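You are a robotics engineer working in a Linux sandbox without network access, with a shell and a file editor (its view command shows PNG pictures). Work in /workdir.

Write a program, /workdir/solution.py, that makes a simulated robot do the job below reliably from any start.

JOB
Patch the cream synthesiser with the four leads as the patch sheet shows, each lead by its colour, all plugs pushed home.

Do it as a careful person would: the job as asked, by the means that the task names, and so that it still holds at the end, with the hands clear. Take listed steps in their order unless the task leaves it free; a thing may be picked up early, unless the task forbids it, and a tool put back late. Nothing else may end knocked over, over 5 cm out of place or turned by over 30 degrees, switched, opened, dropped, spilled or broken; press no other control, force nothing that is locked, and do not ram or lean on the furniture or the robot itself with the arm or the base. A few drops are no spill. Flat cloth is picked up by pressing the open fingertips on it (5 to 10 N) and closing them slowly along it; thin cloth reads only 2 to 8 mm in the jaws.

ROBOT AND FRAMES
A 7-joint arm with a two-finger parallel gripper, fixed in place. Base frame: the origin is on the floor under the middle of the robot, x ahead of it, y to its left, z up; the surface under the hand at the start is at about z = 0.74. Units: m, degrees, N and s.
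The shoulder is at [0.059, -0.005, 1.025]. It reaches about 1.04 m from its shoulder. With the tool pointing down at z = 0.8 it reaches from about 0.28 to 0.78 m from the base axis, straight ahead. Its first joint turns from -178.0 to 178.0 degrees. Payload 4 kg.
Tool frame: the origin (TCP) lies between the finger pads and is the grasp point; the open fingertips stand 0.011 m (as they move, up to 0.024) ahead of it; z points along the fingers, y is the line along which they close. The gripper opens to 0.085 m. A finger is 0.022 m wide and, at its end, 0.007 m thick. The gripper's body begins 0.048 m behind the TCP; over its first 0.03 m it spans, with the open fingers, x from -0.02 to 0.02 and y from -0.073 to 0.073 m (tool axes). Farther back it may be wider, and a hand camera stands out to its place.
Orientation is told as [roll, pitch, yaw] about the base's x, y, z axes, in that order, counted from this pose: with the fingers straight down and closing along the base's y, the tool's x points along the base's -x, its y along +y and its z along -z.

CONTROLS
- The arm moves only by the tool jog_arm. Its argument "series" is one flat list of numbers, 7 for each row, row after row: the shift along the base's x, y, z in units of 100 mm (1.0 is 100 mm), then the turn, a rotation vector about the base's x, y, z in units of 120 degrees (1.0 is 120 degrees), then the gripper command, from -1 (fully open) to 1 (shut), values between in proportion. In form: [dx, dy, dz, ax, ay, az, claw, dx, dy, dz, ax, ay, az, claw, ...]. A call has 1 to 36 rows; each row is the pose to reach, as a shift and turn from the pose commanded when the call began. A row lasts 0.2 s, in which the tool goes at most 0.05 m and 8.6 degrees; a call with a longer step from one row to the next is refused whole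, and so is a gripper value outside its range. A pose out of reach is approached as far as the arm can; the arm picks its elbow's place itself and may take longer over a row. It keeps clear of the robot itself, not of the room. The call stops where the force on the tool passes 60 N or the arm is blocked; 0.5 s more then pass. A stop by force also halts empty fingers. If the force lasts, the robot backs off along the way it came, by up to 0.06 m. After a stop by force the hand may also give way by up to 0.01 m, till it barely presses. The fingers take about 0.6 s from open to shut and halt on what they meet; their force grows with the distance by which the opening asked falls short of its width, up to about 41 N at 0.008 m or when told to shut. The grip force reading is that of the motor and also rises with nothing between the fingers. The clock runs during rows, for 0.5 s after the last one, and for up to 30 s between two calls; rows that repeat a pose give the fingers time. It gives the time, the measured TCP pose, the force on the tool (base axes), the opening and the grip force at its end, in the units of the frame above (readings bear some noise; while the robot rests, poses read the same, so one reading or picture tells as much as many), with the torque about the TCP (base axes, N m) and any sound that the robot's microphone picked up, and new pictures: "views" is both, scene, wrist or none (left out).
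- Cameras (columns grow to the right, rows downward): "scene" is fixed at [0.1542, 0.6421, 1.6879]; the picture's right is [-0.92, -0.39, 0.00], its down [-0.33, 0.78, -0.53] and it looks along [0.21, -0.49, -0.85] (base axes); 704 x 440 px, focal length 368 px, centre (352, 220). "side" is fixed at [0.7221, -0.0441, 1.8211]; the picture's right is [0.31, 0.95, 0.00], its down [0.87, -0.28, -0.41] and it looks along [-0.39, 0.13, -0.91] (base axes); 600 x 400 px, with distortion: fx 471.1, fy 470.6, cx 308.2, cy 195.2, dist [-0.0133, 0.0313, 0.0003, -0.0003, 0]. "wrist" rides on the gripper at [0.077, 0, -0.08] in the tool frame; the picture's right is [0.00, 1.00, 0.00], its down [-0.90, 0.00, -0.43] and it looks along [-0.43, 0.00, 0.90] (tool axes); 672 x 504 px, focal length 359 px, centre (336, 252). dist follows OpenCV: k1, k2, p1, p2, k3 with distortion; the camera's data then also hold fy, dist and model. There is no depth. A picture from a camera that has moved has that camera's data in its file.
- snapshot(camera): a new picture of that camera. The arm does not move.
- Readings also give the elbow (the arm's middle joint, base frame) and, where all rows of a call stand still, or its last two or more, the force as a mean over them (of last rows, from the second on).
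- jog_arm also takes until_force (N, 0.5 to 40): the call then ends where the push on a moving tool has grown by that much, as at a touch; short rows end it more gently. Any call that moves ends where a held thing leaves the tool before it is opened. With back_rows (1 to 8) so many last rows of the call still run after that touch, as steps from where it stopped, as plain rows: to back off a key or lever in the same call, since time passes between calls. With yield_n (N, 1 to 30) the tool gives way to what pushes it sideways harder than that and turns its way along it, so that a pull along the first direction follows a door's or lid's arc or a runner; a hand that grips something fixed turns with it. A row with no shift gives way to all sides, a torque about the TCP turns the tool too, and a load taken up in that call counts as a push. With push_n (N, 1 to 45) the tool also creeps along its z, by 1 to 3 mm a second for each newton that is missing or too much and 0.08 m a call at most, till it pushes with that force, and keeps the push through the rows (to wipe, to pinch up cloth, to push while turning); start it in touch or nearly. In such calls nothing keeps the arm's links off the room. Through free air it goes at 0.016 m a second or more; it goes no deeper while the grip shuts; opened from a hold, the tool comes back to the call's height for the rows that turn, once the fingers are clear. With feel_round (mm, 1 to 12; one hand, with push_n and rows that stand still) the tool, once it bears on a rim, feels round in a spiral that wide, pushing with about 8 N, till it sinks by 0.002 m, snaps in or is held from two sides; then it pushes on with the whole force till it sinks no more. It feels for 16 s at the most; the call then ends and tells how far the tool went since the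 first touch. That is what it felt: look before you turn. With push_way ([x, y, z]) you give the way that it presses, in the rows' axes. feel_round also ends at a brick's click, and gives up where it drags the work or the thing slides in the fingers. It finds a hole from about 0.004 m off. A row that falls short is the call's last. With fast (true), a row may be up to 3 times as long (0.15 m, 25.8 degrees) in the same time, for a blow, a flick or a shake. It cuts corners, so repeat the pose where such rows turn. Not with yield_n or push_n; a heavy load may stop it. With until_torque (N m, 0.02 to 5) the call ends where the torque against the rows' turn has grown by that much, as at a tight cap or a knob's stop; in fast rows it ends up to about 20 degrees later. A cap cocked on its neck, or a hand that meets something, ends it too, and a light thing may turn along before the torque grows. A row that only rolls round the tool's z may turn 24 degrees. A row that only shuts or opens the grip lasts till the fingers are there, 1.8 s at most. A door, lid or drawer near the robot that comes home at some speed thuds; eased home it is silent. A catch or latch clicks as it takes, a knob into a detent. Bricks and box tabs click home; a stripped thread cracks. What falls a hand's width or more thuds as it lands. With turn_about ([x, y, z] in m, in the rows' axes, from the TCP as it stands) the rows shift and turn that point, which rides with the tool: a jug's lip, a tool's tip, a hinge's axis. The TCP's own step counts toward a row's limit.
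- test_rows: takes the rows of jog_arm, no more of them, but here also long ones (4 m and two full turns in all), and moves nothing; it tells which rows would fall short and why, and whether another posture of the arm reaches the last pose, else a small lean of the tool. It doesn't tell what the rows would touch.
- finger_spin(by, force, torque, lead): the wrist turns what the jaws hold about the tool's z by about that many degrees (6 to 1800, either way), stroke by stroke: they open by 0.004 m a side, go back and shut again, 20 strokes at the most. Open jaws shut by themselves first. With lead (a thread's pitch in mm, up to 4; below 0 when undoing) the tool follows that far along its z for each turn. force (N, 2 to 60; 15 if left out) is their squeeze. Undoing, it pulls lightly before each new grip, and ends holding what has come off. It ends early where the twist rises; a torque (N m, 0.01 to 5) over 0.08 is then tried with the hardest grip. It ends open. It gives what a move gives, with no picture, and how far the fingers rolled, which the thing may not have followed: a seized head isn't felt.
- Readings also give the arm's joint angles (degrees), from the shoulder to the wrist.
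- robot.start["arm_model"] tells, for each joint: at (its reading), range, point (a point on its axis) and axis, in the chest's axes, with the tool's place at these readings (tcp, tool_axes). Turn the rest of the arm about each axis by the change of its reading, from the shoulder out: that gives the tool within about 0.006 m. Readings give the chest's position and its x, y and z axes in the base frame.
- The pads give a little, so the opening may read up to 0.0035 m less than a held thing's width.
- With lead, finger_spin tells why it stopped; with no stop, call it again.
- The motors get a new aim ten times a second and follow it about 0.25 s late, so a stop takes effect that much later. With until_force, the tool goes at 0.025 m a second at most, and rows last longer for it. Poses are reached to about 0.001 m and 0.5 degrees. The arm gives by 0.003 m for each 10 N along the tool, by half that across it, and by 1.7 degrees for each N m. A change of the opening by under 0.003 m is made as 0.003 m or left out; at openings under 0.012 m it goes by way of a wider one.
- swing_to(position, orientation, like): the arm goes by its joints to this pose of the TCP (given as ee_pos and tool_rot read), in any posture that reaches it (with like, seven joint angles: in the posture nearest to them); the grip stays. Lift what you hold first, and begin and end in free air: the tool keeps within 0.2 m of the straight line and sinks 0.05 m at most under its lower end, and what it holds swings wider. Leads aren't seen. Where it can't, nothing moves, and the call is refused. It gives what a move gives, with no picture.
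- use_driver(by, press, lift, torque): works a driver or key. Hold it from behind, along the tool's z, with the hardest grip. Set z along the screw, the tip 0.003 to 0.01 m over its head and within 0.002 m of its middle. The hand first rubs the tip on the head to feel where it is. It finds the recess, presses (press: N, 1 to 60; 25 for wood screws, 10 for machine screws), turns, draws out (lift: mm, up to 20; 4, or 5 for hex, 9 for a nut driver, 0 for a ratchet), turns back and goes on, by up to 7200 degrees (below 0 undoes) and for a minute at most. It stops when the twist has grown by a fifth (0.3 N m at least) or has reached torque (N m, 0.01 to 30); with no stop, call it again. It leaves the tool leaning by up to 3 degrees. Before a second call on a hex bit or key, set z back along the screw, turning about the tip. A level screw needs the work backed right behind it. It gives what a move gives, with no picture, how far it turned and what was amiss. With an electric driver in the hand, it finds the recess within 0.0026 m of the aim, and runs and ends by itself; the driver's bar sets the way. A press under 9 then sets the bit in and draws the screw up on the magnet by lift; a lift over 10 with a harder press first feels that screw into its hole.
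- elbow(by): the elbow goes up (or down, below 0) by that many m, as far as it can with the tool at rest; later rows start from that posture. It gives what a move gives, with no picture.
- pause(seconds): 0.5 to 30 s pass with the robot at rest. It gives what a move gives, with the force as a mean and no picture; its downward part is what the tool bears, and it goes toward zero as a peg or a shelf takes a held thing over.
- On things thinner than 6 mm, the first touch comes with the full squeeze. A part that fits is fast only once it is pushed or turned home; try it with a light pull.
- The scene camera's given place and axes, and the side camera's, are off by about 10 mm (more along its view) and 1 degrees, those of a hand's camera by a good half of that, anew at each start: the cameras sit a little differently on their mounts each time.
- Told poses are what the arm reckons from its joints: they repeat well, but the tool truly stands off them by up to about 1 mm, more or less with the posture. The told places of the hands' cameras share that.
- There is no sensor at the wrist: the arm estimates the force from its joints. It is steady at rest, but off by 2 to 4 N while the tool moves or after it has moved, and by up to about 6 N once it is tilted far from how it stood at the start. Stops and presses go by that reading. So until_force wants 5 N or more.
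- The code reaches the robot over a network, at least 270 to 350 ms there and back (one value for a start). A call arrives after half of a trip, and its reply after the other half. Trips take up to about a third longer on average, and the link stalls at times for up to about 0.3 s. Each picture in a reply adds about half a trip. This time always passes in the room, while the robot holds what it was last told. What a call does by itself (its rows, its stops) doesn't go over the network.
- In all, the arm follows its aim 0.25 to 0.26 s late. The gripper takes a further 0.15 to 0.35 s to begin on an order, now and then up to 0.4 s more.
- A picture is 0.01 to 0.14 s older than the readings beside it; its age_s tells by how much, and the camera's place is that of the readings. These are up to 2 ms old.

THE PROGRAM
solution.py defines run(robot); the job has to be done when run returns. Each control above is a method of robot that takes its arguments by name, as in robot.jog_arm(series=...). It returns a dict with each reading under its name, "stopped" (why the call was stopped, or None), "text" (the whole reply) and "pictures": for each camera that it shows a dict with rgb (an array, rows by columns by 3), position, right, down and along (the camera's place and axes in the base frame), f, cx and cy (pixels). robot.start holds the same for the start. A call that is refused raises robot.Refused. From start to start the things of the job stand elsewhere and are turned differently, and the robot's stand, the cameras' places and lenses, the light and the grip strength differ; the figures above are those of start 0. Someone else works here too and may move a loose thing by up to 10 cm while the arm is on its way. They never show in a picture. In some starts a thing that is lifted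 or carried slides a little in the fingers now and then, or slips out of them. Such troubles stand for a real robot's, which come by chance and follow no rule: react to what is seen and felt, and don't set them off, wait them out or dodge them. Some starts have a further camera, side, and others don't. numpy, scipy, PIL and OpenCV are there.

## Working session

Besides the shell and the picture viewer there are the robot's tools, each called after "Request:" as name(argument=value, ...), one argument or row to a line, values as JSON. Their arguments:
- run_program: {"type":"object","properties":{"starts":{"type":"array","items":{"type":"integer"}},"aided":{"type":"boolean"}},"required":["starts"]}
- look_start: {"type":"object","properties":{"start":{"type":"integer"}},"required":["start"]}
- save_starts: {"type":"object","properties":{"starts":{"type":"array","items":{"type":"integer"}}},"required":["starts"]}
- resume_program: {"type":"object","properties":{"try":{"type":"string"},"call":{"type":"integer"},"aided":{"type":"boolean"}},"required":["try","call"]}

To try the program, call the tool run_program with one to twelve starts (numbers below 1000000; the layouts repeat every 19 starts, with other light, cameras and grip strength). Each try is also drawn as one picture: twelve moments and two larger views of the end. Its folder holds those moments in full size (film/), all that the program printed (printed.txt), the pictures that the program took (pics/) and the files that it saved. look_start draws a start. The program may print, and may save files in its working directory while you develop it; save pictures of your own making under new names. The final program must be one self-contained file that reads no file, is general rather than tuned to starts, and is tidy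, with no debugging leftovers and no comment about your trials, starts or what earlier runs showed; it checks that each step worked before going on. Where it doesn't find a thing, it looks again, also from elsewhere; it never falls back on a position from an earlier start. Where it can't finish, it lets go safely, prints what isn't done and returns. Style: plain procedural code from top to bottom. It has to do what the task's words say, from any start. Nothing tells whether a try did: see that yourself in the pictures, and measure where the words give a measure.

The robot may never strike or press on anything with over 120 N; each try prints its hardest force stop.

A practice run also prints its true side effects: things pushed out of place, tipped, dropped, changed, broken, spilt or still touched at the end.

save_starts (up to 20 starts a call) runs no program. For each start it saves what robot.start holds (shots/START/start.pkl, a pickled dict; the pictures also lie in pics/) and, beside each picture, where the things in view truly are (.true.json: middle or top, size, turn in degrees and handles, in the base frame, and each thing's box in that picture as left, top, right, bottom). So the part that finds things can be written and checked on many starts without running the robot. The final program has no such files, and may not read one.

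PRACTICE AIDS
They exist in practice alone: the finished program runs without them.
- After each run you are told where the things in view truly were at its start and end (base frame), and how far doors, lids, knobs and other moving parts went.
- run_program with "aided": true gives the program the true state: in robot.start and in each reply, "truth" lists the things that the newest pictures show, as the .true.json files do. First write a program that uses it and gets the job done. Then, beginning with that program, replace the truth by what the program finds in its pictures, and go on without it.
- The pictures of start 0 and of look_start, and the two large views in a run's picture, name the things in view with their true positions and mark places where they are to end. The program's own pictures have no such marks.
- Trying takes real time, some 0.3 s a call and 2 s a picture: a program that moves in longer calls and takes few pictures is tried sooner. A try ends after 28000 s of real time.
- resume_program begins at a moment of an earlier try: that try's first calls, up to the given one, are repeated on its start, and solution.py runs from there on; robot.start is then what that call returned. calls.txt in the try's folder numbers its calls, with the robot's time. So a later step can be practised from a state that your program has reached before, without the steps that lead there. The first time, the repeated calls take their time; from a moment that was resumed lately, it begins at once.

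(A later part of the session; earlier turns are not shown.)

```bash
cd /workdir; cat src/e_room.py src/f_move.py src/g_sheet.py
```

```text
# ---------------------------------------------------------------- room for the hand

MAP_STEP = 0.002
MAP = level_grid(np.array([0.55, 0.1, 0.0]), 0.45, 0.7, MAP_STEP)


def cell(points):
    index = np.rint((points[..., :2] - MAP[0, 0, :2]) / MAP_STEP).astype(int)
    return np.clip(index[..., 0], 0, MAP.shape[0] - 1), np.clip(index[..., 1], 0, MAP.shape[1] - 1)


def widen(image, radius):
    n = 2 * int(round(radius / MAP_STEP)) + 1
    return cv2.dilate(image, cv2.getStructuringElement(cv2.MORPH_ELLIPSE, (n, n)))


def raise_bar(heights, a, b, radius, top):
    layer = np.zeros(heights.shape, np.float32)
    ends = [tuple(int(k) for k in cell(np.asarray(end))[::-1]) for end in (a, b)]
    cv2.line(layer, *ends, float(top), int(round(2 * radius / MAP_STEP)))
    np.maximum(heights, layer, out=heights)


def update_room(loose=(), carried=None):
    """Height maps of all that the hand must not hit, also widened for palm and arm, and of the leads in the air."""
    heights = (W.table + W.clutter).astype(np.float32)
    if W.sheet is not None:
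        right, back = ((MAP - W.sheet[:3]) @ heading(W.sheet[3] + k) for k in (0, np.pi / 2))
        under = (abs(right) < 0.22) & (back > -0.105) & (back < 0.115)
        heights[under] = W.table + np.clip((back[under] + 0.085) / np.tan(SHEET_LEAN), 0.025, 0.275)
    if W.synth is not None:
        u, v = synth_uv(MAP)
        heights[(abs(u) < SYNTH_HALF[0] + 0.001) & (abs(v) < SYNTH_HALF[1] + 0.001)] = W.synth[2]
        heights[(abs(abs(u) - 0.18) < 0.007) & (abs(v) < SYNTH_HALF[1] + 0.003)] = W.synth[2] + 0.003
        for knob in KNOBS:
            raise_bar(heights, synth_point(*knob), synth_point(*knob), 0.014, W.synth[2] + 0.026)
        for socket in W.seated:
            raise_bar(heights, socket_point(socket), socket_point(socket), 0.009, W.synth[2] + 0.048)
    fixed = heights.copy()
    for plug in loose:
        for first, last, radius in ((0.003, PIN, PIN_RADIUS), (PIN + 0.006, BARREL_END, BARREL_RADIUS)):
            a, b = plug.tip - first * plug.axis, plug.tip - last * plug.axis
            raise_bar(heights, a, b, radius, max(a[2], b[2]) + radius)
    wires = np.max([W.wires[colour] for colour in COLOURS if colour != carried], 0)
    W.room = SimpleNamespace(fixed=fixed, fingers=heights, palm=widen(heights, 0.008) + 0.005,
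                             arm=ndimage.maximum_filter(heights, 55) + 0.055, wires=widen(wires, 0.012))


def box_points(x, y, z, step):
    axes = [np.linspace(a, b, int(np.ceil((b - a) / step)) + 1) for a, b in (x, y, z)]
    points = np.stack(np.meshgrid(*axes, indexing="ij"), -1)
    shell = np.ones(points.shape[:3], bool)
    shell[1:-1, 1:-1, 1:-1] = False
    return points[shell]


def finger_points(gap):
    """Points on the fingers in the tool's frame, for the narrow openings that are used here."""
    points = []
    for z in np.r_[0.024:-0.03:-0.005]:
        thick = np.interp(-z, [-0.024, 0.0, 0.027], [0.007, 0.011, 0.019])
        points += [(x, side * (gap / 2 + y), z) for x in np.linspace(-0.011, 0.011, 5) for side in (-1, 1)
                   for y in (0, thick / 2, thick)]
    return np.array(points)


def palm_points():
    """Points on the finger links, the gripper's body, the camera and the wrist in the tool's frame."""
    rings = [(r * np.cos(a), r * np.sin(a), z) for z, r in [(-0.085, 0.038)] + [(z, 0.047) for z in np.r_[-0.1:-0.32:-0.02]]
             for a in np.r_[0:2 * np.pi:0.3]]
    return np.concatenate([
        rings,
        box_points((-0.016, 0.016), (-0.034, 0.034), (-0.043, -0.031), 0.012),
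        box_points((-0.02, 0.02), (-0.05, 0.05), (-0.06, -0.045), 0.014),
        box_points((-0.02, 0.02), (-0.066, 0.066), (-0.09, -0.064), 0.014),
        box_points((-0.052, -0.027), (-0.03, 0.03), (-0.124, -0.088), 0.014),
        box_points((0.03, 0.092), (-0.016, 0.016), (-0.11, -0.083), 0.014),
        box_points((0.09, 0.101), (-0.016, 0.016), (-0.12, -0.1), 0.014),
        box_points((0.04, 0.083), (-0.046, 0.046), (-0.172, -0.141), 0.015)])


PALM = palm_points()
HAND = np.r_[PALM, finger_points(OPENING)[::4]]


def height_over(heights, points, p, R):
    placed = points @ R.transpose(0, 2, 1) + p[:, None]
    return (placed[..., 2] - heights[cell(placed)]).min(1)


def hand_room(p, R, gap):
    """For rows of tool poses: the least height of the hand over what lies under it."""
    return np.minimum(height_over(W.room.fingers, finger_points(gap), p, R), height_over(W.room.palm, PALM, p, R))


def sinking(p, R, points=HAND):
    """For rows of tool poses: how far the hand is below the top of the leads that stand in the air."""
    return np.maximum(0, -height_over(W.room.wires, points, p, R))


def arm_room(q):
    points = forward(q)[2]
    links = points[:, 3, None] + np.linspace(0, 1, 6)[:, None] * (points[:, 5] - points[:, 3])[:, None]
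    return (links[..., 2] - W.room.arm[cell(links)]).min(1)


# ---------------------------------------------------------------- moving

def note(reply):
    """Keep the readings of a reply."""
    W.p, W.R = np.array(reply["ee_pos"]), rotation_of(reply["tool_rot"])
    W.q, W.force = np.radians(reply["joint angles"]), np.array(reply["force"])
    W.gap = reply["finger_gap"]
    W.snapped |= "snap" in reply["text"].partition("heard")[2]
    return reply


def jog(shift=(0, 0, 0), rotvec=(0, 0, 0), step=0.03, hold=0, **options):
    """Shift and turn the tool along a straight line, then stand still for some rows."""
    shift, rotvec = np.asarray(shift, float), np.degrees(rotvec)
    n = int(np.clip(np.ceil(max(np.linalg.norm(shift) / step, np.linalg.norm(rotvec) / 6)), 1, 36 - hold))
    claw = float(np.clip(1 - 2 * W.opening / 0.085, -1, 1))
    parts = np.r_[np.arange(1, n + 1) / n, np.ones(hold)]
    rows = [float(k) for part in parts for k in (*(shift * part * 10), *(rotvec * part / 120), claw)]
    return note(W.robot.jog_arm(series=rows, **options))


def glide(p, R=None, **options):
    rotvec = np.zeros(3) if R is None else Rotation.from_matrix(R @ W.R.T).as_rotvec()
    return jog(p - W.p, rotvec, **options)


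def set_fingers(opening, hold=1):
    W.opening = opening
    return jog(hold=hold)


def touch_down(way, force=6, step=0.002):
    """Go down by way at the most, till something is felt. Tells whether it was."""
    return bool(jog(-way * UP, step=step, until_force=force)["stopped"])


def snapshot():
    """A picture of the hand camera, with the hand's state beside it."""
    return dict(W.robot.snapshot(camera="wrist")["pictures"]["wrist"], tcp=W.p, tool=W.R, gap=W.gap)


def swing(q):
    p, R = forward(q[None])[:2]
    note(W.robot.swing_to(position=p[0].tolist(), orientation=rpy_of(R[0]).tolist(), like=np.degrees(q).tolist()))


def with_load(load):
    return HAND if load is None else np.r_[HAND, load.tip - np.c_[[0.0, 0.03, 0.06]] * load.axis]


def path_is_free(way, load):
    """Whether the hand, the arm and the plug that is the load stay clear between the given postures."""
    q = np.concatenate([np.linspace(a, b, int(abs(b - a).max() / 0.06) + 2) for a, b in zip(way, way[1:])])
    p, R = forward(q)[:2]
    rooms = [np.minimum(hand_room(p, R, min(W.gap, 0.04)), arm_room(q)) - 0.015, -sinking(p, R, with_load(load))]
    if load is not None:
        rooms.append(height_over(W.room.palm, with_load(load)[-3:], p, R) - 0.015)
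        rooms.append(slack(load.colour, p + R @ (load.tip - PLUG_LENGTH * load.axis)))
    return all(room.min() >= min(0, room[0] - 0.002, room[-1] - 0.002) for room in rooms)


def find_way(start, goal, load=None):
    """Postures that lead from start to goal, with the TCP on a straight line or on an arch over it."""
    ends = forward(np.array([start, goal]))[0]
    for arch in (0.0, 0.03, 0.06, 0.1, 0.16, 0.24):
        for n in (1, 2, 3, 5, 8):
            part = np.linspace(0, 1, n + 1)[:, None]
            line = ends[0] + part * (ends[1] - ends[0]) + arch * np.sqrt(4 * part * (1 - part)) * UP
            way = start + part * (goal - start)
            way, reached = inverse(line, np.eye(3), way, rounds=10, ease=False, turn_weight=0.0)
            way[0], way[-1] = start, goal
            sag = np.linalg.norm(forward((way[1:] + way[:-1]) / 2)[0] - (line[1:] + line[:-1]) / 2, axis=1)
            if reached.all() and sag.max() < (0.08 if load is None else 0.025) and path_is_free(way, load):
                return way[1:]
    return None


def over_leads(q, load):
    """The posture straight above q in which the hand is clear of the leads, or as near to it as the arm gets."""
    p, R = forward(q[None])[:2]
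    depth = sinking(p, R, with_load(load))[0]
    lifts = np.linspace(depth + 0.012, 0.001, 8)[:, None] * UP
    raised, reached = inverse(p + lifts, R, np.tile(q, (8, 1)), rounds=12, ease=False)
    return raised[reached.argmax()] if depth and reached.any() else q


def pull(p):
    """Go to a place slowly, giving up where a lead holds the hand back. Tells whether it got there."""
    return not (glide(p, step=0.01, until_force=6)["stopped"] and glide(p, step=0.005, until_force=7)["stopped"])


def rise(top):
    """Go straight up to a height; if a lead hangs on the hand, slip out of it. Tells whether the hand is free."""
    start, behind = W.p, unit(-W.R[:, 2] * [1, 1, 0] + 1e-3 * W.R[:, 0] * [1, 1, 0])
    aside = np.cross(UP, behind)
    for dodge in (0 * UP, 0.07 * behind, -0.06 * behind, 0.13 * behind, 0.07 * aside, -0.07 * aside):
        if dodge.any():
            trace('SNAG', W.p - start, pic=True)
            level = np.r_[start[:2], max(start[2], W.p[2] - 0.06)]
            if hand_room(np.linspace(level, level + dodge, 10), np.tile(W.R, (10, 1, 1)), W.gap).min() < 0:
                continue
            pull(level)
            pull(level + dodge)
        if pull(np.r_[W.p[:2], top]):
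            return True
    return False


def travel(goal, load=None):
    """Take the arm to a posture; among leads it only goes straight up and down. Tells whether it got there."""
    start, end = over_leads(W.q, load), over_leads(goal, load)
    (top, p), (_, R) = forward(np.array([start, goal]))[:2]
    if abs(goal - W.q).max() < 0.005:
        return True
    if find_way(start, end, load) is None or (start is not W.q and not rise(top[2])):
        return False
    way = find_way(W.q, end, load)
    try:
        for q in [] if way is None else way:
            swing(q)
    except W.robot.Refused:
        return False
    if way is None or np.linalg.norm(forward(end[None])[0][0] - W.p) > 0.01:
        return False
    return end is goal or not glide(p, R, step=0.015)["stopped"]


def slanted(azimuth, slant_deg):
    """The direction of a look that comes from the side of the azimuth, so far off the vertical."""
    slant = np.radians(slant_deg)
    return -np.sin(slant) * heading(azimuth) - np.cos(slant) * UP


def in_sight(target, direction):
    points = target - np.r_[0.012:0.15:0.004][:, None] * direction
    return (points[:, 2] > W.room.fixed[cell(points)]).all()


def look_at(target, distance, directions, tops=np.radians(np.r_[0:360:30])):
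    """A picture of the target from the handiest of the directions, with its top toward one of the tops."""
    in_tool = turn([0, -np.radians(15), 0])  # puts the target where the fingers leave the picture free
    p, R = [], []
    for direction in [d for d in directions if in_sight(target, d)] or directions:
        for top in tops:
            across = unit(np.cross(direction, heading(top)))
            R.append(np.c_[np.cross(across, direction), across, direction] @ in_tool.T)
            p.append(target - distance * direction - R[-1] @ CAMERA_IN_TOOL)
    p, R = np.array(p), np.array(R)
    free = hand_room(p, R, 0.04) > 0.03
    q = postures(p[free], R[free])[1]
    q = q[arm_room(q) > 0.02]
    for k in np.argsort(strain(q) + effort(q, W.q) + 30 * sinking(*forward(q)[:2]))[:4]:
        if travel(q[k]):
            return snapshot()
    return None


# ---------------------------------------------------------------- reading the sheet

def chroma(rgb):
    """Two logarithmic colour ratios, which shade leaves nearly unchanged."""
    level = np.log(np.asarray(rgb, np.float32) + 6)
    return level[..., :2] - level[..., 1:]


def sheet_point(pose, right, up):
    """The place of a point on the leaning sheet; its pose is (x, y, z of its middle, yaw, lean)."""
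    rise = np.sin(pose[4]) * heading(pose[3] + np.pi / 2) + np.cos(pose[4]) * UP
    return pose[:3] + np.asarray(right)[..., None] * heading(pose[3]) + np.asarray(up)[..., None] * rise


def search_sheet(pic):
    """The pose at which the sheet's grid of socket symbols best covers dark dots of the picture."""
    darkest = np.log(pic["rgb"].min(2).astype(np.float32) + 15)
    paper = blur(cv2.dilate(blur(darkest, 1), np.ones((15, 15))), 4) > np.percentile(darkest, 60)
    dots = np.clip(blur(darkest, 7) - blur(darkest, 2.5), -0.1, 0.3) * paper
    step, z, lean = 0.003, W.table + SHEET_MIDDLE, SHEET_LEAN
    grid = level_grid(np.array([0.7, 0.1, z]), 0.5, 0.7, step)
    rows = [sample(dots, project(pic, grid + up * np.cos(lean) * UP)) for up in SYMBOL_UP[:3]]
    best = (-np.inf, None)
    for yaw in np.radians(np.arange(-150, -30, 1.5)):
        offsets = sheet_point(np.array([0, 0, 0, yaw, lean]), SYMBOL_RIGHT, SYMBOL_UP)[:, :2] / step
        total = sum(np.roll(rows[k % 3], -np.rint(offset).astype(int), (0, 1)) for k, offset in enumerate(offsets))
        if total.max() > best[0]:
            best = (total.max(), np.r_[grid[np.unravel_index(total.argmax(), total.shape)], yaw, lean])

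    def misfit(x):
        pixels = project(pic, sheet_point(best[1] + x * [0.05, 0.05, 0.05, 0.3, 0.3], SYMBOL_RIGHT, SYMBOL_UP))
        return x @ x - sample(dots, pixels[None]).sum()

    x = minimize(misfit, np.zeros(5), method="Nelder-Mead", options={"initial_simplex": np.eye(6, 5) * 0.05}).x
    return best[1] + x * [0.05, 0.05, 0.05, 0.3, 0.3]


def read_sheet(pic, pose):
    """The two sockets of each colour, or None unless the picture shows just such a patch."""
    around = np.arange(16) * np.pi / 8
    inks = {"red": (1.0, 0.0), "yellow": (0.15, 1.0), "green": (-0.8, 0.6), "blue": (-0.55, -0.85)}
    patch = {colour: [] for colour in COLOURS}
    for socket, right, up in zip(SOCKETS, SYMBOL_RIGHT, SYMBOL_UP):
        rings = [project(pic, sheet_point(pose, right + r * np.cos(around), up + r * np.sin(around)))
                 for r in (0.0068, 0.016)]
        if not in_picture(pic, rings[1]).all():
            return None
        ink, paper = (np.median(chroma(sample(pic["rgb"], ring[None])[0]), 0) for ring in rings)
        if np.linalg.norm(ink - paper) > 0.3:
            patch[max(inks, key=lambda colour: (ink - paper) @ inks[colour])].append(socket)
    return patch if all(len(ends) == 2 for ends in patch.values()) else None
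```

```bash
cd /workdir; cat src/h_plug.py
```

```text
# ---------------------------------------------------------------- finding plugs

def ramp(value, low, high):
    return np.clip((value - low) / (high - low), 0, 1)


def colour_map(pic, colour):
    """How surely each pixel shows a lead of this colour, judged against the colour of the table."""
    if colour not in pic:
        rgb = blur(pic["rgb"].astype(np.float32), 0.6)
        a, b = np.moveaxis(chroma(rgb) - W.wood, -1, 0)
        if colour == "red":
            sure = ramp(a - 0.5 * b, 0.3, 0.65)
        elif colour == "yellow":
            sure = ramp(b - 0.7 * abs(a + 0.05), 0.12, 0.45)
        elif colour == "green":
            sure = ramp(-a - 0.5 * np.maximum(b - 0.3, 0), 0.15, 0.42) * ramp(b - 0.6 * a, 0.0, 0.2)
        else:
            sure = ramp(-a - b, 0.55, 0.95) * ramp(-a, 0.12, 0.28)
        sure = (sure * ramp(rgb.max(2), 12, 30)).astype(np.float32)
        pic[colour] = cv2.morphologyEx(sure, cv2.MORPH_CLOSE, cv2.getStructuringElement(cv2.MORPH_ELLIPSE, (5, 5)))
    return pic[colour]


def unhidden(pic):
    """1 where the fingers don't hide the picture."""
    if "unhidden" not in pic:
        mask = np.ones(pic["rgb"].shape[:2], np.float32)
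        points = np.r_[finger_points(pic["gap"]), box_points((-0.016, 0.016), (-0.04, 0.04), (-0.043, -0.031), 0.01)]
        for side in (-1, 1):
            half = points[side * points[:, 1] >= pic["gap"] / 2 - 1e-6]
            pixels = project(pic, half @ pic["tool"].T + pic["tcp"]).astype(np.int32)
            cv2.fillConvexPoly(mask, cv2.convexHull(pixels), 0.0)
        pic["unhidden"] = cv2.erode(mask, np.ones((5, 5)))
    return pic["unhidden"]


def shades(pic, sigma):
    if sigma not in pic:
        pic[sigma] = blur(np.log(pic["rgb"].astype(np.float32) + 30), sigma)
    return pic[sigma]


def colour_outline():
    """Points on a plug's coloured outline: way from the tip, to the side, round the rim; normal; weight."""
    rows = []
    for side in (-1, 1):
        rows += [(way, side * BARREL_RADIUS, 0, 0, side, 1) for way in np.linspace(PIN + 0.002, BARREL_END - 0.002, 8)]
        rows += [(PIN, side * BARREL_RADIUS * np.cos(a), BARREL_RADIUS * np.sin(a), 1, 0, 1.3) for a in (0.6, 0.8, 0.95)]
        rows += [(BARREL_END, side * 0.0062, -0.003, -1, 0, 0.7)]
        rows += [(way, side * r, 0, 0, side, 0.7) for way, r in ((0.065, 0.0043), (0.069, 0.0034), (0.073, 0.0026))]
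    return np.array(rows).T


def edge_strokes():
    """Short strokes on a plug's edges: way from the tip, radius, angle from the camera; then their changes."""
    rows = []
    for first, last, count in (((0.004, 0.003), (0.025, 0.003), 8), ((0.031, 0.00685), (0.059, 0.00625), 10),
                               ((0.064, 0.0043), (0.0725, 0.0032), 5)):
        slope = (last[1] - first[1]) / (last[0] - first[0])
        rows += [(way, radius, angle, 0.001, 0.001 * slope, 0)
                 for way, radius in np.linspace(first, last, count) for angle in (-1.52, 1.52)]
    for way, radius, angles in ((0.0002, 0.0018, (0.15, 0.5, 0.8)), (0.001, 0.00245, (0.8, 1.0, 1.2)),
                                (PIN, 0.00695, (0.12, 0.36, 0.6, 0.85, 1.1)), (0.0615, 0.0062, (0.15, 0.45, 0.75, 1.0)),
                                (BARREL_END, 0.0045, (0.25, 0.75)), (PLUG_LENGTH, 0.003, (0.3, 0.8, 1.15))):
        rows += [(way, radius, side * angle, 0, 0, 0.1) for angle in angles for side in (-1, 1)]
    return np.array(rows).T


OUTLINE, STROKES = colour_outline(), edge_strokes()


def units(rows):
    return rows / (np.linalg.norm(rows, axis=-1, keepdims=True) + 1e-9)


def colour_score(pics, colour, tips, axes, reach):
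    """For rows of plug poses: how well the colour ends within reach of the outline, in the mean over the pictures."""
    way, aside, around, forth, out, weight = OUTLINE[..., None]
    core = np.c_[[0.005, 0.013, 0.036, 0.046, 0.056, 0.066, 0.071]]
    total, seen = 0.0, 0.0
    for pic in pics:
        colours, clear = colour_map(pic, colour), unhidden(pic)
        sight = units(tips - MIDDLE * axes - camera_pose(pic)[0])
        side = units(np.cross(axes, sight))
        ahead, rim = np.cross(sight, side), np.cross(side, axes)
        rim *= np.sign((rim * ahead).sum(1, keepdims=True))
        points = tips[:, None] - way * axes[:, None] + aside * side[:, None] + around * rim[:, None]
        normals = reach * (forth * ahead[:, None] + out * side[:, None])
        inner, outer = project(pic, points - normals), project(pic, points + normals)
        shown = sample(clear, inner) * weight.T
        middle = project(pic, tips[:, None] - core * axes[:, None])
        wrong = (abs(sample(colours, middle) - (core.T > PIN)) * sample(clear, middle)).sum(1)
        total += ((sample(colours, inner) - sample(colours, outer)) * shown).sum(1) - 1.5 * wrong
        seen += np.maximum(shown.sum(1), 0.6 * weight.sum())
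    return total / seen


def edge_score(pics, tips, axes, sigma, hidden=0.0):
    """For rows of plug poses: how well the pictures, blurred by sigma, show edges along the strokes not hidden."""
    strokes, total, seen = STROKES[:, STROKES[0] >= hidden, None], 0.0, 0.0
    for pic in pics:
        side = units(np.cross(axes, camera_pose(pic)[0] - tips))[:, None]
        toward = np.cross(side, axes[:, None])
        at, on = (project(pic, tips[:, None] - way * axes[:, None] + r * (np.cos(a) * toward + np.sin(a) * side))
                  for way, r, a in (strokes[:3], strokes[:3] + strokes[3:]))
        across = 1.15 * sigma * units((on - at)[..., ::-1] * [1, -1])
        step = np.linalg.norm(sample(shades(pic, sigma), at + across) - sample(shades(pic, sigma), at - across), axis=-1)
        shown = sample(unhidden(pic), at)
        total += (step / (step + 0.25) * shown).sum(1)
        seen += np.maximum(shown.sum(1), 0.6 * shown.shape[1])
    return total / seen


def plug_score(pics, colour, tips, axes, sigma=0.7):
    return edge_score(pics, tips, axes, sigma) + 0.3 * colour_score(pics, colour, tips, axes, 0.0017 * sigma)


def plug_at(colour, middle, axis, quality=0.0):
    return SimpleNamespace(colour=colour, middle=middle, axis=axis, tip=middle + MIDDLE * axis, quality=quality)


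def plug_frame(axis, side=None):
    """Axes x along the plug, y level or else toward the given side, and z across both."""
    side = np.cross(UP, axis) + [1e-9, 0, 0] if side is None else side
    side = unit(side - axis * (side @ axis))
    return np.c_[axis, side, np.cross(axis, side)]


def varied(plug, frame, rows):
    """Tips and axes for rows of three shifts and two leans of a plug, along the axes of the frame."""
    axes = units(plug.axis + rows[:, 3:] @ frame[:, 1:].T)
    return plug.middle + rows[:, :3] @ frame.T + MIDDLE * axes, axes


def climb(score, plug, spread, rounds, side=None):
    """Improve a plug's pose by rounds of sampling that close in on the best score(tips, axes)."""
    rng, frame = np.random.default_rng(0), plug_frame(plug.axis, side)
    x, scatter = np.zeros(5), np.eye(5)
    for _ in range(rounds):
        rows = x + rng.normal(size=(160, 5)) @ np.linalg.cholesky(scatter + 1e-6 * np.eye(5)).T
        best = rows[np.argsort(-score(*varied(plug, frame, rows * spread)))[:16]]
        x, scatter = best.mean(0), 0.4 * scatter + 0.6 * (best - x).T @ (best - x) / len(best)
    tips, axes = varied(plug, frame, x[None] * spread)
    return plug_at(plug.colour, tips[0] - MIDDLE * axes[0], axes[0], score(tips, axes)[0])


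def support(point):
    """The height of the panel or table under a point."""
    u, v = synth_uv(point)
    return W.synth[2] if abs(u) < SYNTH_HALF[0] and abs(v) < SYNTH_HALF[1] else W.table


def refine_plug(pics, plug):
    """Fit a loose plug finely; one that comes out a little inside what it lies on is raised."""
    plug = climb(lambda *poses: plug_score(pics, plug.colour, *poses), plug, [0.002, 0.002, 0.003, 0.05, 0.2], 16)
    ends = [(plug.tip - way * plug.axis, r) for way, r in ((0, PIN_RADIUS), (PIN, BARREL_RADIUS), (BARREL_END, BARREL_RADIUS))]
    sunk = max(support(end) + r * np.hypot(*plug.axis[:2]) - end[2] for end, r in ends)
    return plug_at(plug.colour, plug.middle + sunk * (0 < sunk < 0.004) * UP, plug.axis, plug.quality)


def cover(pic, mask, a, b, radius):
    """Zero a rod between two points in a picture-sized mask."""
    ends = project(pic, np.array([a, b])).round().astype(int).clip(-5000, 5000)
    depth = max(((a + b) / 2 - camera_pose(pic)[0]) @ pic["along"], 0.05)
    cv2.line(mask, ends[0].tolist(), ends[1].tolist(), 0.0, int(2 * radius * pic["f"] / depth) + 2)


def thick_spots(pic, colour):
    """Pixels where the colour is as wide as a plug's barrel, the clearest first; seated plugs are left out."""
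    colours = colour_map(pic, colour) * unhidden(pic)
    for socket in W.seated:
        cover(pic, colours, socket_point(socket), socket_point(socket) + 0.04 * UP, 0.009)
    width = 0.014 * pic["f"] / (camera_pose(pic)[0][2] - W.table)
    thick = blur(colours, 0.35 * width) - blur(colours, 1.5 * width)
    spots = []
    while len(spots) < 6 and thick.max() > 0.17:
        spots.append(cv2.minMaxLoc(thick)[3])
        cv2.circle(thick, spots[-1], int(1.5 * width), 0.0, -1)
    return spots


def plug_on_ray(pics, colour, pic, pixel):
    """The plug that fits the pictures best among those whose barrel one of them shows at this pixel, or None."""
    heights, yaws, pitches = (k.reshape(-1, 1) for k in np.meshgrid(
        W.table + BARREL_RADIUS + np.r_[0:0.1:0.0097], np.radians(np.r_[0:360:20]), np.radians([20, 0, -20, -45, -70])))
    middles = on_level(pic, [pixel], heights)
    axes = np.c_[np.cos(pitches) * np.cos(yaws), np.cos(pitches) * np.sin(yaws), np.sin(pitches)]
    k = np.argmax(colour_score(pics, colour, middles + MIDDLE * axes, axes, 0.0035) - 0.05 * abs(pitches[:, 0]))
    rough = [climb(lambda *poses: colour_score(pics, colour, *poses, 0.002), plug_at(colour, middles[k], axis),
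                   [0.004, 0.003, 0.005, 0.2, 0.25], 7) for axis in (axes[k], -axes[k])]
    enough = max(0.3, max(plug.quality for plug in rough) - 0.2)
    return max((refine_plug(pics, plug) for plug in rough if plug.quality > enough),
               key=lambda plug: plug.quality, default=None)


def find_plugs(pics, colour):
    """The loose plugs of one colour that the pictures show, the surest first."""
    plugs = []
    for pic in pics:
        for pixel in thick_spots(pic, colour):
            unexplained = np.ones(pic["rgb"].shape[:2], np.float32)
            for plug in plugs:
                cover(pic, unexplained, plug.tip - 0.034 * plug.axis, plug.tip - 0.068 * plug.axis, 0.007)
            plug = plug_on_ray(pics, colour, pic, pixel) if unexplained[pixel[::-1]] else None
            known = [other.middle for other in plugs] + [socket_point(s) + h * UP for s in W.seated for h in (0.016, 0.03)]
            if (plug is not None and plug.quality > 0.63 and plug.middle[2] > support(plug.middle)
                    and all(np.linalg.norm(plug.middle - place) > 0.011 for place in known)):
                plug.pics = pics
                plugs.append(plug)
    return sorted(plugs, key=lambda plug: -plug.quality)[:2]


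def measure_hold(pic, hold):
    """How the held plug sits in the tool's frame, or None if it isn't seen.

    It may have slid far, but it takes clear edges to depart from the given hold, the more so if that was measured.
    """
    pics, R = [dict(pic, unhidden=np.ones(pic["rgb"].shape[:2], np.float32))], pic["tool"]
    before = plug_at(hold.colour, pic["tcp"] + R @ hold.middle, R @ hold.axis)
    doubt, most = (0.003, 0.12) if hold.quality else (0.005, 0.05)

    def score(tips, axes):
        change = ((tips - before.tip) ** 2).sum(1) + ((0.03 * (axes - before.axis)) ** 2).sum(1)
        return plug_score(pics, hold.colour, tips, axes) - most * change / (change + doubt**2)

    rows = np.stack(np.meshgrid(np.r_[-0.02:0.021:0.00125], 0, np.r_[-0.009:0.01:0.003], 0, np.r_[-0.48:0.5:0.08]), -1)
    tips, axes = varied(before, plug_frame(before.axis, R[:, 1]), rows.reshape(-1, 5))
    rough = np.argsort(-plug_score(pics, hold.colour, tips, axes, 1.6))[[0, 3, 12]]
    starts = [before] + [plug_at(hold.colour, tips[k] - MIDDLE * axes[k], axes[k]) for k in rough]
    plug = max((climb(score, start, [0.0015, 0.0006, 0.002, 0.006, 0.06], 16, R[:, 1]) for start in starts),
               key=lambda plug: plug.quality)
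    trace('hold', plug.quality, R.T @ (plug.tip - pic["tcp"]), np.degrees(np.arcsin(plug.axis @ R[:, 2])))
    if plug.quality < 0.5:
        return None
    return plug_at(hold.colour, R.T @ (plug.middle - pic["tcp"]), R.T @ plug.axis, plug.quality)


def standing_height(pics, socket):
    """How far the plug in a socket stands proud of home, and how well such a plug fits the pictures."""
    shifts = np.stack(np.meshgrid(*[np.r_[-0.001:0.0011:0.0005]] * 2, np.r_[-0.002:0.02:0.0005]), -1).reshape(-1, 3)
    tips, axes = socket_point(socket) + shifts + (NUT - PIN) * UP, np.tile(-UP, (len(shifts), 1))
    score = edge_score(pics, tips, axes, 0.7, PIN)
    return shifts[score.argmax(), 2], score.max()


def wood_colour(pic):
    """The colour of the table, from a band round the synthesiser."""
    u, v = np.meshgrid(np.r_[-0.3:0.3:0.005], np.r_[-0.16:0.12:0.005])
    band = (abs(u) > 0.22) | (v < -0.13)
    pixels = project(pic, synth_point(u, v, -SYNTH_HEIGHT))
    return np.median(chroma(sample(blur(pic["rgb"], 1), pixels))[band & in_picture(pic, pixels)], 0)
```

```bash
cd /workdir; cat src/i_survey.py src/j_plan.py
```

```text
# ---------------------------------------------------------------- looking round

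def ground():
    """The map's points, each on the table or on the panel."""
    u, v = synth_uv(MAP)
    return MAP + np.where((abs(u) < SYNTH_HALF[0]) & (abs(v) < SYNTH_HALF[1]), W.synth[2], W.table)[..., None] * UP


def map_table(pic):
    """From a picture of the whole table: where it is bare, and where coloured heaps lie on it."""
    rgb = sample(blur(pic["rgb"], 1) * unhidden(pic)[..., None], project(pic, MAP + W.table * UP))
    u, v = synth_uv(MAP)
    round_synth = (abs(u) < 0.24) & (abs(v) < 0.16)
    off_wood, light = np.linalg.norm(chroma(rgb) - W.wood, axis=-1), rgb[..., 0]
    wood = (off_wood < 0.18) & (light > 0.62 * np.median(light[round_synth & (off_wood < 0.1)]))
    wood = widen(1 - widen(1 - wood.astype(np.uint8), 0.004), 0.004)
    W.bare = 1 - widen(1 - widen(wood, 0.016), 0.016)
    heap = (off_wood > 0.25) & (np.linalg.norm(chroma(rgb), axis=-1) > 0.5) & (W.bare == 0) & ~round_synth
    W.clutter = 0.09 * widen(1 - widen(1 - heap.astype(np.uint8), 0.016), 0.024)


def map_cables(pics):
    """Note where leads lie on the table or the panel, as far as all the pictures show it."""
    points = ground() + 0.002 * UP
    pixels = [project(pic, points) for pic in pics]
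    shown = np.min([sample(unhidden(pic), at) for pic, at in zip(pics, pixels)], 0) > 0.5
    for colour in COLOURS:
        marks = [(sample(colour_map(pic, colour), at) > 0.6).astype(np.uint8) for pic, at in zip(pics, pixels)]
        agreed = np.max(marks, 0) & np.min([widen(mark, 0.002) for mark in marks], 0)
        W.cables[colour][shown] = agreed[shown]


def lies_under(colour):
    """How often other leads cut the picture of this one."""
    own = W.cables[colour]
    over = np.max([W.cables[other] for other in COLOURS if other != colour], 0) & widen(own, 0.03)
    labels, count = ndimage.label(own, np.ones((3, 3)))
    pieces = [k for k in range(1, count + 1) if (labels == k).sum() > 20]
    joined = ndimage.label(own | widen(over, 0.002), np.ones((3, 3)))[0]
    return len(pieces) - len({joined[labels == k][0] for k in pieces})


def overview(place=(0.54, 0.13)):
    return look_at(np.r_[place, W.table], 0.63, [slanted(np.pi, 6)], np.radians([0, -20, 20]))


def close_views(place, distance=0.25):
    """Two pictures of a place from different sides."""
    directions = [slanted(azimuth, 20) for azimuth in np.radians(np.r_[0:360:45])] + [-UP]
    first = look_at(place, distance, directions)
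    if first is None:
        return []
    sight = unit(place - np.array(first["position"]))
    second = look_at(place, distance, [d for d in directions + [slanted(a, 35) for a in np.r_[0:6.2:0.785]]
                                       if d @ sight < np.cos(np.radians(26))])
    return [first] if second is None else [first, second]


def expect_wires(colour):
    """Until a lead has been looked at again, count on it standing as high as it can."""
    for anchor in anchors(colour):
        raise_bar(W.wires[colour], anchor, anchor, 0.17, W.synth[2] + 0.2)


def map_wires(pics):
    """Height maps of the leads that stand in the panel: the highest places where the pictures agree on a colour."""
    votes = []
    for pic in pics:
        marks = cv2.dilate(np.dstack([colour_map(pic, colour) > 0.25 for colour in COLOURS]).astype(np.uint8), np.ones((3, 3)))
        votes.append(np.where(unhidden(pic)[..., None] > 0, 3 * marks, 2).astype(np.uint8))
    heights = np.zeros((*MAP.shape[:2], len(COLOURS)), np.float32)
    for z in W.table + np.r_[0.03:0.3:0.004]:
        total = 0
        for pic, vote in zip(pics, votes):
            origin, R = camera_pose(pic)
            lens = np.array([[pic["f"], 0, pic["cx"] - 0.5], [0, pic["f"], pic["cy"] - 0.5], [0, 0, 1]])
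            warp = lens @ R.T @ np.c_[MAP[0, 1] - MAP[0, 0], MAP[1, 0] - MAP[0, 0], MAP[0, 0] + z * UP - origin]
            total += cv2.warpPerspective(vote, warp, MAP.shape[1::-1], borderValue=(2,) * 4,
                                         flags=cv2.INTER_NEAREST | cv2.WARP_INVERSE_MAP)
        heights[total == 3 * len(pics)] = z
    for k, colour in enumerate(COLOURS):
        ways = [np.linalg.norm(MAP + heights[..., k, None] * UP - anchor, axis=-1) for anchor in anchors(colour)]
        W.wires[colour] = heights[..., k] * (np.sum(ways, 0) < 0.42) * bool(ways)


def refit_synth(pics):
    """Follow the synthesiser if it has been moved. Tells whether its holes are seen where they are then expected."""
    before = W.synth.copy()
    for guess, shift in ((lambda: before, 0.003), (lambda: search_synth(pics[0])[1], 0.02)):
        W.synth = guess()
        for shift, play in ((shift, 0.004), (0.002, 0.003)):
            holes = [find_holes(pic, shift, play) for pic in pics]
            misses = fit_synth(pics, holes, False) if sum(map(len, holes)) >= 5 else np.ones(1)
        trace('refit', [len(h) for h in holes], np.median(misses), W.synth - before)
        if np.median(misses) < 0.001:
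            if np.linalg.norm((W.synth - before) * [1, 1, 1, 0.15]) < 0.0015:
                W.synth = before
            return True
    W.synth = before
    return False


def look_over():
    """Look at the whole panel from three sides, to see where it stands and how high the leads reach."""
    update_room()
    tops = W.synth[3] + np.radians([90, 70, 110, -90, -70, -110])
    sides = (-80, 180, 80) if W.p[1] < W.synth[1] else (80, 180, -80)
    pics = [look_at(synth_point(0, 0.01, 0.04), 0.48,
                    [slanted(np.radians(side + k), slant) for k in (-12, 12) for slant in (22, 27)], tops) for side in sides]
    pics = [pic for pic in pics if pic is not None]
    if len(pics) >= 2:
        refit_synth(pics)
        map_wires(pics)
    update_room()
    trace('wires', len(pics), [round(max(0, float(W.wires[c].max() - W.synth[2])), 3) for c in COLOURS])
    return pics


def likely_places(colour):
    """Places to look for a lead's plugs: where they were last, then what wider looks suggest, then all over."""
    if colour in W.last_seen:
        yield W.last_seen[colour]
    for centre in ((0.54, 0.13), (0.5, -0.1), (0.5, 0.4)):
        pic = overview(centre)
        for pixel in [] if pic is None else thick_spots(pic, colour)[:3]:
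            place = on_level(pic, pixel, W.table + BARREL_RADIUS)
            if support(on_level(pic, pixel, W.synth[2])) > W.table:
                place = on_level(pic, pixel, W.synth[2] + BARREL_RADIUS)
            if W.room.fixed[cell(place)] < W.synth[2] + 0.05 and np.linalg.norm(place[:2]) < 0.9:
                yield place
    for u, v in ((0.27, 0), (0, -0.15), (-0.27, 0), (0, 0.12), (0.45, 0), (-0.45, 0)):
        yield synth_point(u, v, -0.04)


def survey(colour):
    """Find the loose plugs of a lead and what lies round them. Gives the plugs of that lead."""
    for place in likely_places(colour):
        for _ in range(2):
            update_room()
            pics = close_views(place)
            plugs = find_plugs(pics, colour) if pics else []
            if not plugs:
                break
            place = np.mean([p.middle for p in plugs if np.linalg.norm(p.middle - plugs[0].middle) < 0.1], 0)
            if all(sample(unhidden(pic), project(pic, plugs[0].tip - np.c_[[0.02, 0.08]] * plugs[0].axis)[None]).min()
                   for pic in pics):
                break
        if plugs:
            W.last_seen[colour] = place
            W.loose = plugs + [p for other in COLOURS if other != colour and free_sockets(other)
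                               for p in find_plugs(pics, other)]
            map_cables(pics)
            return plugs
    return []


def feel_panel():
    """Touch the panel between its sockets with the shut fingers, which gives its height and the table's."""
    set_fingers(0.0)
    R = np.array([turn(yaw * UP) @ TOOL_DOWN for yaw in np.radians(np.r_[0:360:30])])
    q = postures(np.tile(synth_point(0, -0.02, 0.024 + 0.04), (len(R), 1)), R)[1]
    if len(q) and travel(q[np.argmin(strain(q) + effort(q, W.q))]):
        felt = touch_down(0.025, step=0.005) or touch_down(0.04)
        if felt:
            W.synth[2] = W.p[2] - 0.024
            W.table = W.synth[2] - SYNTH_HEIGHT
        jog(0.07 * UP)
    set_fingers(OPENING)


def locate_synth():
    """Find the synthesiser from high above. Gives the picture, or None."""
    for centre in ((0.54, 0.13), (0.5, -0.05), (0.5, 0.3), (0.62, 0.13)):
        pic = overview(centre)
        fit, pose = (0, None) if pic is None else search_synth(pic)
        if fit > 0.4:
            W.synth = pose
            return pic
    return None


def measure_synth():
    """Look at the holes from all round, to measure the synthesiser's place and the camera's mount."""
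    pics = []
    rounds = ([(0, 20, 0.26), (70, 40, 0.2), (140, 15, 0.24), (0, 42, 0.18), (-70, 40, 0.2), (-140, 15, 0.24)],
              [(35, 25, 0.22), (105, 25, 0.28), (-35, 25, 0.22), (-105, 25, 0.28)])
    for views in rounds:
        for azimuth, slant, distance in views:
            side = W.synth[3] + np.radians(90 + azimuth)
            pic = look_at(synth_point(0, -0.02), distance, [slanted(side, slant)], side + np.radians([0, -15, 15]))
            pics += [] if pic is None else [pic]
        if pics and calibrate(pics):
            return True
    return False


def inspect():
    """Look at the standing plugs from low down, and note those that are gone or stand proud."""
    pics = []
    for u, side in ((0.04, -30), (0, -90), (-0.04, -150), (-0.04, 170), (0.04, 10)):
        directions = [slanted(W.synth[3] + np.radians(side + k), slant) for k in (-15, 0, 15) for slant in (45, 52)]
        pics.append(look_at(synth_point(u, -0.02, 0.02), 0.33, directions))
    pics = [pic for pic in pics if pic is not None]
    trace('inspect', len(pics), [(s, *np.round(standing_height(pics, s), 4)) for s in SOCKETS] if pics else None)


def find_patch():
    """Look at the sheet till it has been read."""
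    target = synth_point(0, 0.28, 0.07)
    for aside, distance in ((0, 0.48), (0, 0.45), (0.15, 0.5), (-0.15, 0.5), (0, 0.38)):
        front = W.synth[3] - np.pi / 2
        pic = look_at(target + aside * heading(W.synth[3]), distance, [slanted(front, slant) for slant in (26, 32)],
                      front + np.radians([180, 160, 200]))
        if pic is not None:
            pose = search_sheet(pic)
            patch = read_sheet(pic, pose)
            if patch:
                W.sheet, W.patch = pose, patch
                return True
            if np.linalg.norm(pose[:3] - target) < 0.25:
                target = pose[:3]
    return False


# ---------------------------------------------------------------- planning grips

def grip(tilt_deg, flip=False, roll_deg=0, way=MIDDLE, depth=0.0055, opening=OPENING):
    """A grip in the plug's frame, so far from its tip: the fingers lean toward the tip and reach past the axis."""
    tilt, roll = np.radians([tilt_deg, roll_deg])
    R = turn([roll, 0, 0]) @ turn([0, -tilt, 0]) @ np.diag([-1.0, 1.0, -1.0] if flip else [1.0, -1.0, -1.0])
    p = turn([roll, 0, 0]) @ [-way, 0, 0.011 * abs(np.sin(tilt)) - depth] - 0.024 * R[:, 2]
    cost = (OPENING - opening) * 100 + abs(roll_deg) / 300 + np.interp(depth, [0.0025, 0.0055, 0.009], [1.0, 0.1, 0.0])
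    return SimpleNamespace(p=p, R=R, opening=opening, cost=cost, kind=(tilt_deg, flip, roll_deg, way))


def grips_of(tilts, flips, rolls, ways, cost):
    grips = [grip(tilt, flip, roll, way, depth, opening) for tilt in tilts for flip in flips for roll in rolls
             for way in ways for depth in (0.009, 0.0055, 0.0025) for opening in (OPENING, 0.02)]
    for g in grips:
        g.cost += cost(g.kind[0], g.kind[3])
    return grips


# A plug can be stood upright only if the fingers lean far; to lay it somewhere else, any grip will do.
PLUGGING_GRIPS = grips_of((46, 50, 55, 60, 66), [False], (0, 10, -10, 25, -25, 45, -45, 70, -70, 100, -100, 140, -140, 180),
                          [MIDDLE], lambda tilt, way: abs(tilt - 57) / 20)
MOVING_GRIPS = grips_of(range(-45, 61, 15), (False, True), (0, 10, -10, 30, -30, 60, -60), (MIDDLE, 0.036, 0.017),
                        lambda tilt, way: abs(tilt) / 90 + (MIDDLE - way) * 50)


def grip_poses(grips, tip, axis):
    frame = plug_frame(axis)
    return np.array([g.p for g in grips]) @ frame.T + tip, frame @ np.array([g.R for g in grips])


def cable_cost(p, R, opening, cables):
    """For rows of tool poses: a cost for cables under the fingertips or between them."""
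    points = np.concatenate([finger_points(gap) for gap in (opening, 0.019)])
    placed = points[points[:, 2] > 0.01] @ R.transpose(0, 2, 1) + p[:, None]
    low = placed[..., 2] < W.room.fixed[cell(placed)] + 0.006
    return 3.0 * ((cables[cell(placed)] > 0) & low).any(1)


def cables_beside(plug):
    """The map of all leads without the plug itself."""
    own = np.zeros(MAP.shape[:2], np.float32)
    raise_bar(own, plug.tip - 0.03 * plug.axis, plug.tip - 0.075 * plug.axis, 0.014, 1)
    return np.max([W.cables[c] * (own == 0 if c == plug.colour else 1) for c in COLOURS], 0)


def rate_grips(grips, plug):
    """The grips that the hand and the arm can take on a plug, as (cost, grip, posture over it)."""
    p, R = grip_poses(grips, plug.tip, plug.axis)
    cost, cables = np.array([g.cost for g in grips]), cables_beside(plug)
    for failed_p, failed_R in W.failed_grips:
        cost += 3.0 * (np.linalg.norm(p - failed_p, axis=1) < 0.015) * ((R * failed_R).sum((1, 2)) > 2.9)
    for opening in {g.opening for g in grips}:
        rows = np.flatnonzero([g.opening == opening for g in grips])
        cost[rows] += np.where(hand_room(p[rows], R[rows], opening) > FLOOR_GAP, 0, np.inf)
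        rows = rows[np.isfinite(cost[rows])]
        cost[rows] += cable_cost(p[rows], R[rows], opening, cables)
        cost[rows] += np.where(hand_room(p[rows], R[rows], opening + 0.004) > 0, 0, 0.7)
    best_of_kind = {grips[k].kind: k for k in np.argsort(-cost) if np.isfinite(cost[k])}
    free = np.array(sorted(best_of_kind.values(), key=lambda k: cost[k])[:70], int)
    row, q = postures(p[free], R[free])
    row = free[row]
    over, reached = inverse(p[row] + HOVER * UP, R[row], q, rounds=8, ease=False)
    good = reached & (arm_room(q) > 0) & (abs(over - q).max(1) < 0.6)
    cost = cost[row] + (strain(q) + strain(over)) / 2 + effort(over, W.q) / 5 + 8 * sinking(p[row], R[row])
    return sorted([(cost[k], grips[row[k]], over[k]) for k in np.flatnonzero(good)], key=lambda option: option[0])


def hold_of(g, colour):
    """A gripped plug in the tool's frame."""
    return plug_at(colour, -g.R.T @ g.p - MIDDLE * g.R[0], g.R[0])


def upright(hold, azimuth):
    """The tool's axes when the held plug points down and the wrist leans toward the azimuth."""
    lean = unit(hold.axis * hold.axis[2] - UP)
    return (np.c_[-UP, heading(azimuth), np.cross(-UP, heading(azimuth))]
            @ np.c_[hold.axis, lean, np.cross(hold.axis, lean)].T)


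def rate_pluggings(hold, socket, start):
    """The ways to push a held plug into a socket, as (cost, posture over the socket)."""
    azimuths = np.radians(np.r_[0:360:15])
    R = np.array([upright(hold, azimuth) for azimuth in azimuths])
    p = socket_point(socket) - PIN * UP - R @ hold.tip
    palm = height_over(W.room.palm, PALM, p, R)
    free = np.flatnonzero(hand_room(p, R, OPENING + 0.004) > 0)
    row, q = postures(p[free], R[free])
    row = free[row]
    over, reached = inverse(p[row] + (PIN + AIM_HEIGHT) * UP, R[row], q, rounds=8, ease=False)
    away, left = inverse(p[row] - 0.04 * R[row, :, 2] + 0.03 * UP, R[row], q, rounds=8, ease=False)
    good = reached & left & (arm_room(q) > 0.005) & (np.maximum(abs(over - q), abs(away - q)).max(1) < 0.6)
    cost = 30 * np.maximum(0, 0.02 - palm) + 12 * sinking(p, R, PALM)
    for anchor in anchors(hold.colour):
        cost += 0.6 * ramp(-R[:, :, 2] @ unit((anchor - socket_point(socket)) * [1, 1, 0] + 1e-6), 0.1, 0.55)
    cost = cost[row] + strain(q) + strain(over) + effort(over, start)
    return sorted([(cost[k], over[k]) for k in np.flatnonzero(good)], key=lambda option: option[0])


def plan_plugging(plug):
    """The best way to take a loose plug straight to a socket, or None."""
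    socket = min(free_sockets(plug.colour), key=lambda s: np.linalg.norm(socket_point(s) - plug.middle))
    plans = []
    for cost, g, q in rate_grips(PLUGGING_GRIPS, plug)[:6]:
        plans += [SimpleNamespace(cost=cost + more / 2, plug=plug, grip=g, q=q, socket=socket)
                  for more, _ in rate_pluggings(hold_of(g, plug.colour), socket, q)[:1]]
    return min(plans, key=lambda plan: plan.cost, default=None)


def resting_places(plug):
    """Poses on the bare table or the panel from which a plug could be taken to a socket, as (cost, tip, axis)."""
    floor = ground()
    panel = (floor[..., 2] > W.table).astype(np.uint8)
    others = np.max([W.cables[colour] for colour in COLOURS if colour != plug.colour], 0)
    taken = (W.room.fingers > floor[..., 2] + 0.002) | (((W.bare == 0) | (widen(panel, 0.004) > 0)) & (panel == 0))
    taken = taken.astype(np.uint8)
    shut = widen(taken, 0.04) | widen(others, 0.03)
    middles = floor[::12, ::12][shut[::12, ::12] == 0] + BARREL_RADIUS * UP
    middles, axes = np.repeat(middles, 24, 0), np.tile([heading(a) for a in np.radians(np.r_[0:360:15])], (len(middles), 1))
    tips = middles + MIDDLE * axes
    cost = 4 * np.linalg.norm(middles - plug.middle, axis=1) + 0.5 * np.arccos(np.clip(axes @ plug.axis, -1, 1))
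    cost += 0.3 * widen(W.cables[plug.colour], 0.02)[cell(middles)] + 3 * widen(taken, 0.012)[cell(tips)]
    cost += 30 * np.maximum(0, 0.06 - slack(plug.colour, tips - PLUG_LENGTH * axes))
    g = grip(55)
    frames = np.stack([axes, np.cross(UP, axes), np.tile(UP, (len(axes), 1))], 2)
    p, R = tips + frames @ g.p, frames @ g.R
    reach = np.linalg.norm(p - 0.31 * R[:, :, 2] - W.arm.points[1], axis=1)
    order = np.array([k for k in np.argsort(cost) if 0.33 < reach[k] < 0.66][:1500], int)
    order = order[hand_room(p[order] + 0.002 * UP, R[order], 0.05) > 0][:150]
    row, q = postures(p[order], R[order])
    row = order[row]
    best = {}
    for k, total in sorted(zip(row, cost[row] + strain(q) + 9 * (arm_room(q) < 0.02)), key=lambda pair: pair[1]):
        best.setdefault(k, (total, tips[k], axes[k]))
    return list(best.values())


def plan_moving(plug):
    """The best way to lay a plug where it can be gripped for plugging, or None."""
    options, plans = rate_grips(MOVING_GRIPS, plug), []
    places = resting_places(plug)[:40] if options else []
    for cost, g, q in options[:10] if places else []:
        level = grip(g.kind[0], g.kind[1], 0, g.kind[3])
        p, R = (np.concatenate(k) for k in zip(*(grip_poses([level], tip, axis) for _, tip, axis in places)))
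        row, there = postures(p + HOVER * UP, R)
        down, reached = inverse(p[row], R[row], there, rounds=8, ease=False)
        good = reached & (hand_room(p[row], R[row], OPENING) > 0) & (arm_room(down) > 0)
        total = cost + np.array([places[k][0] for k in row]) + strain(there) / 2 + effort(there, q) / 2
        plans += [SimpleNamespace(cost=total[k], plug=plug, grip=g, q=q, socket=None, there=there[k])
                  for k in np.flatnonzero(good)]
    return min(plans, key=lambda plan: plan.cost, default=None)


def plan_next(plugs):
    """The best next step for a lead: a plug to a socket, or else to a better place."""
    plans = []
    for planner, surcharge in ((plan_plugging, 0), (plan_moving, 2)):
        for plug in plugs if min((plan.cost for plan in plans), default=np.inf) > 3 else []:
            update_room([other for other in W.loose if other is not plug], plug.colour)
            plan = planner(plug)
            if plan is not None:
                plan.cost += surcharge
                plans.append(plan)
    return min(plans, key=lambda plan: plan.cost, default=None)
```

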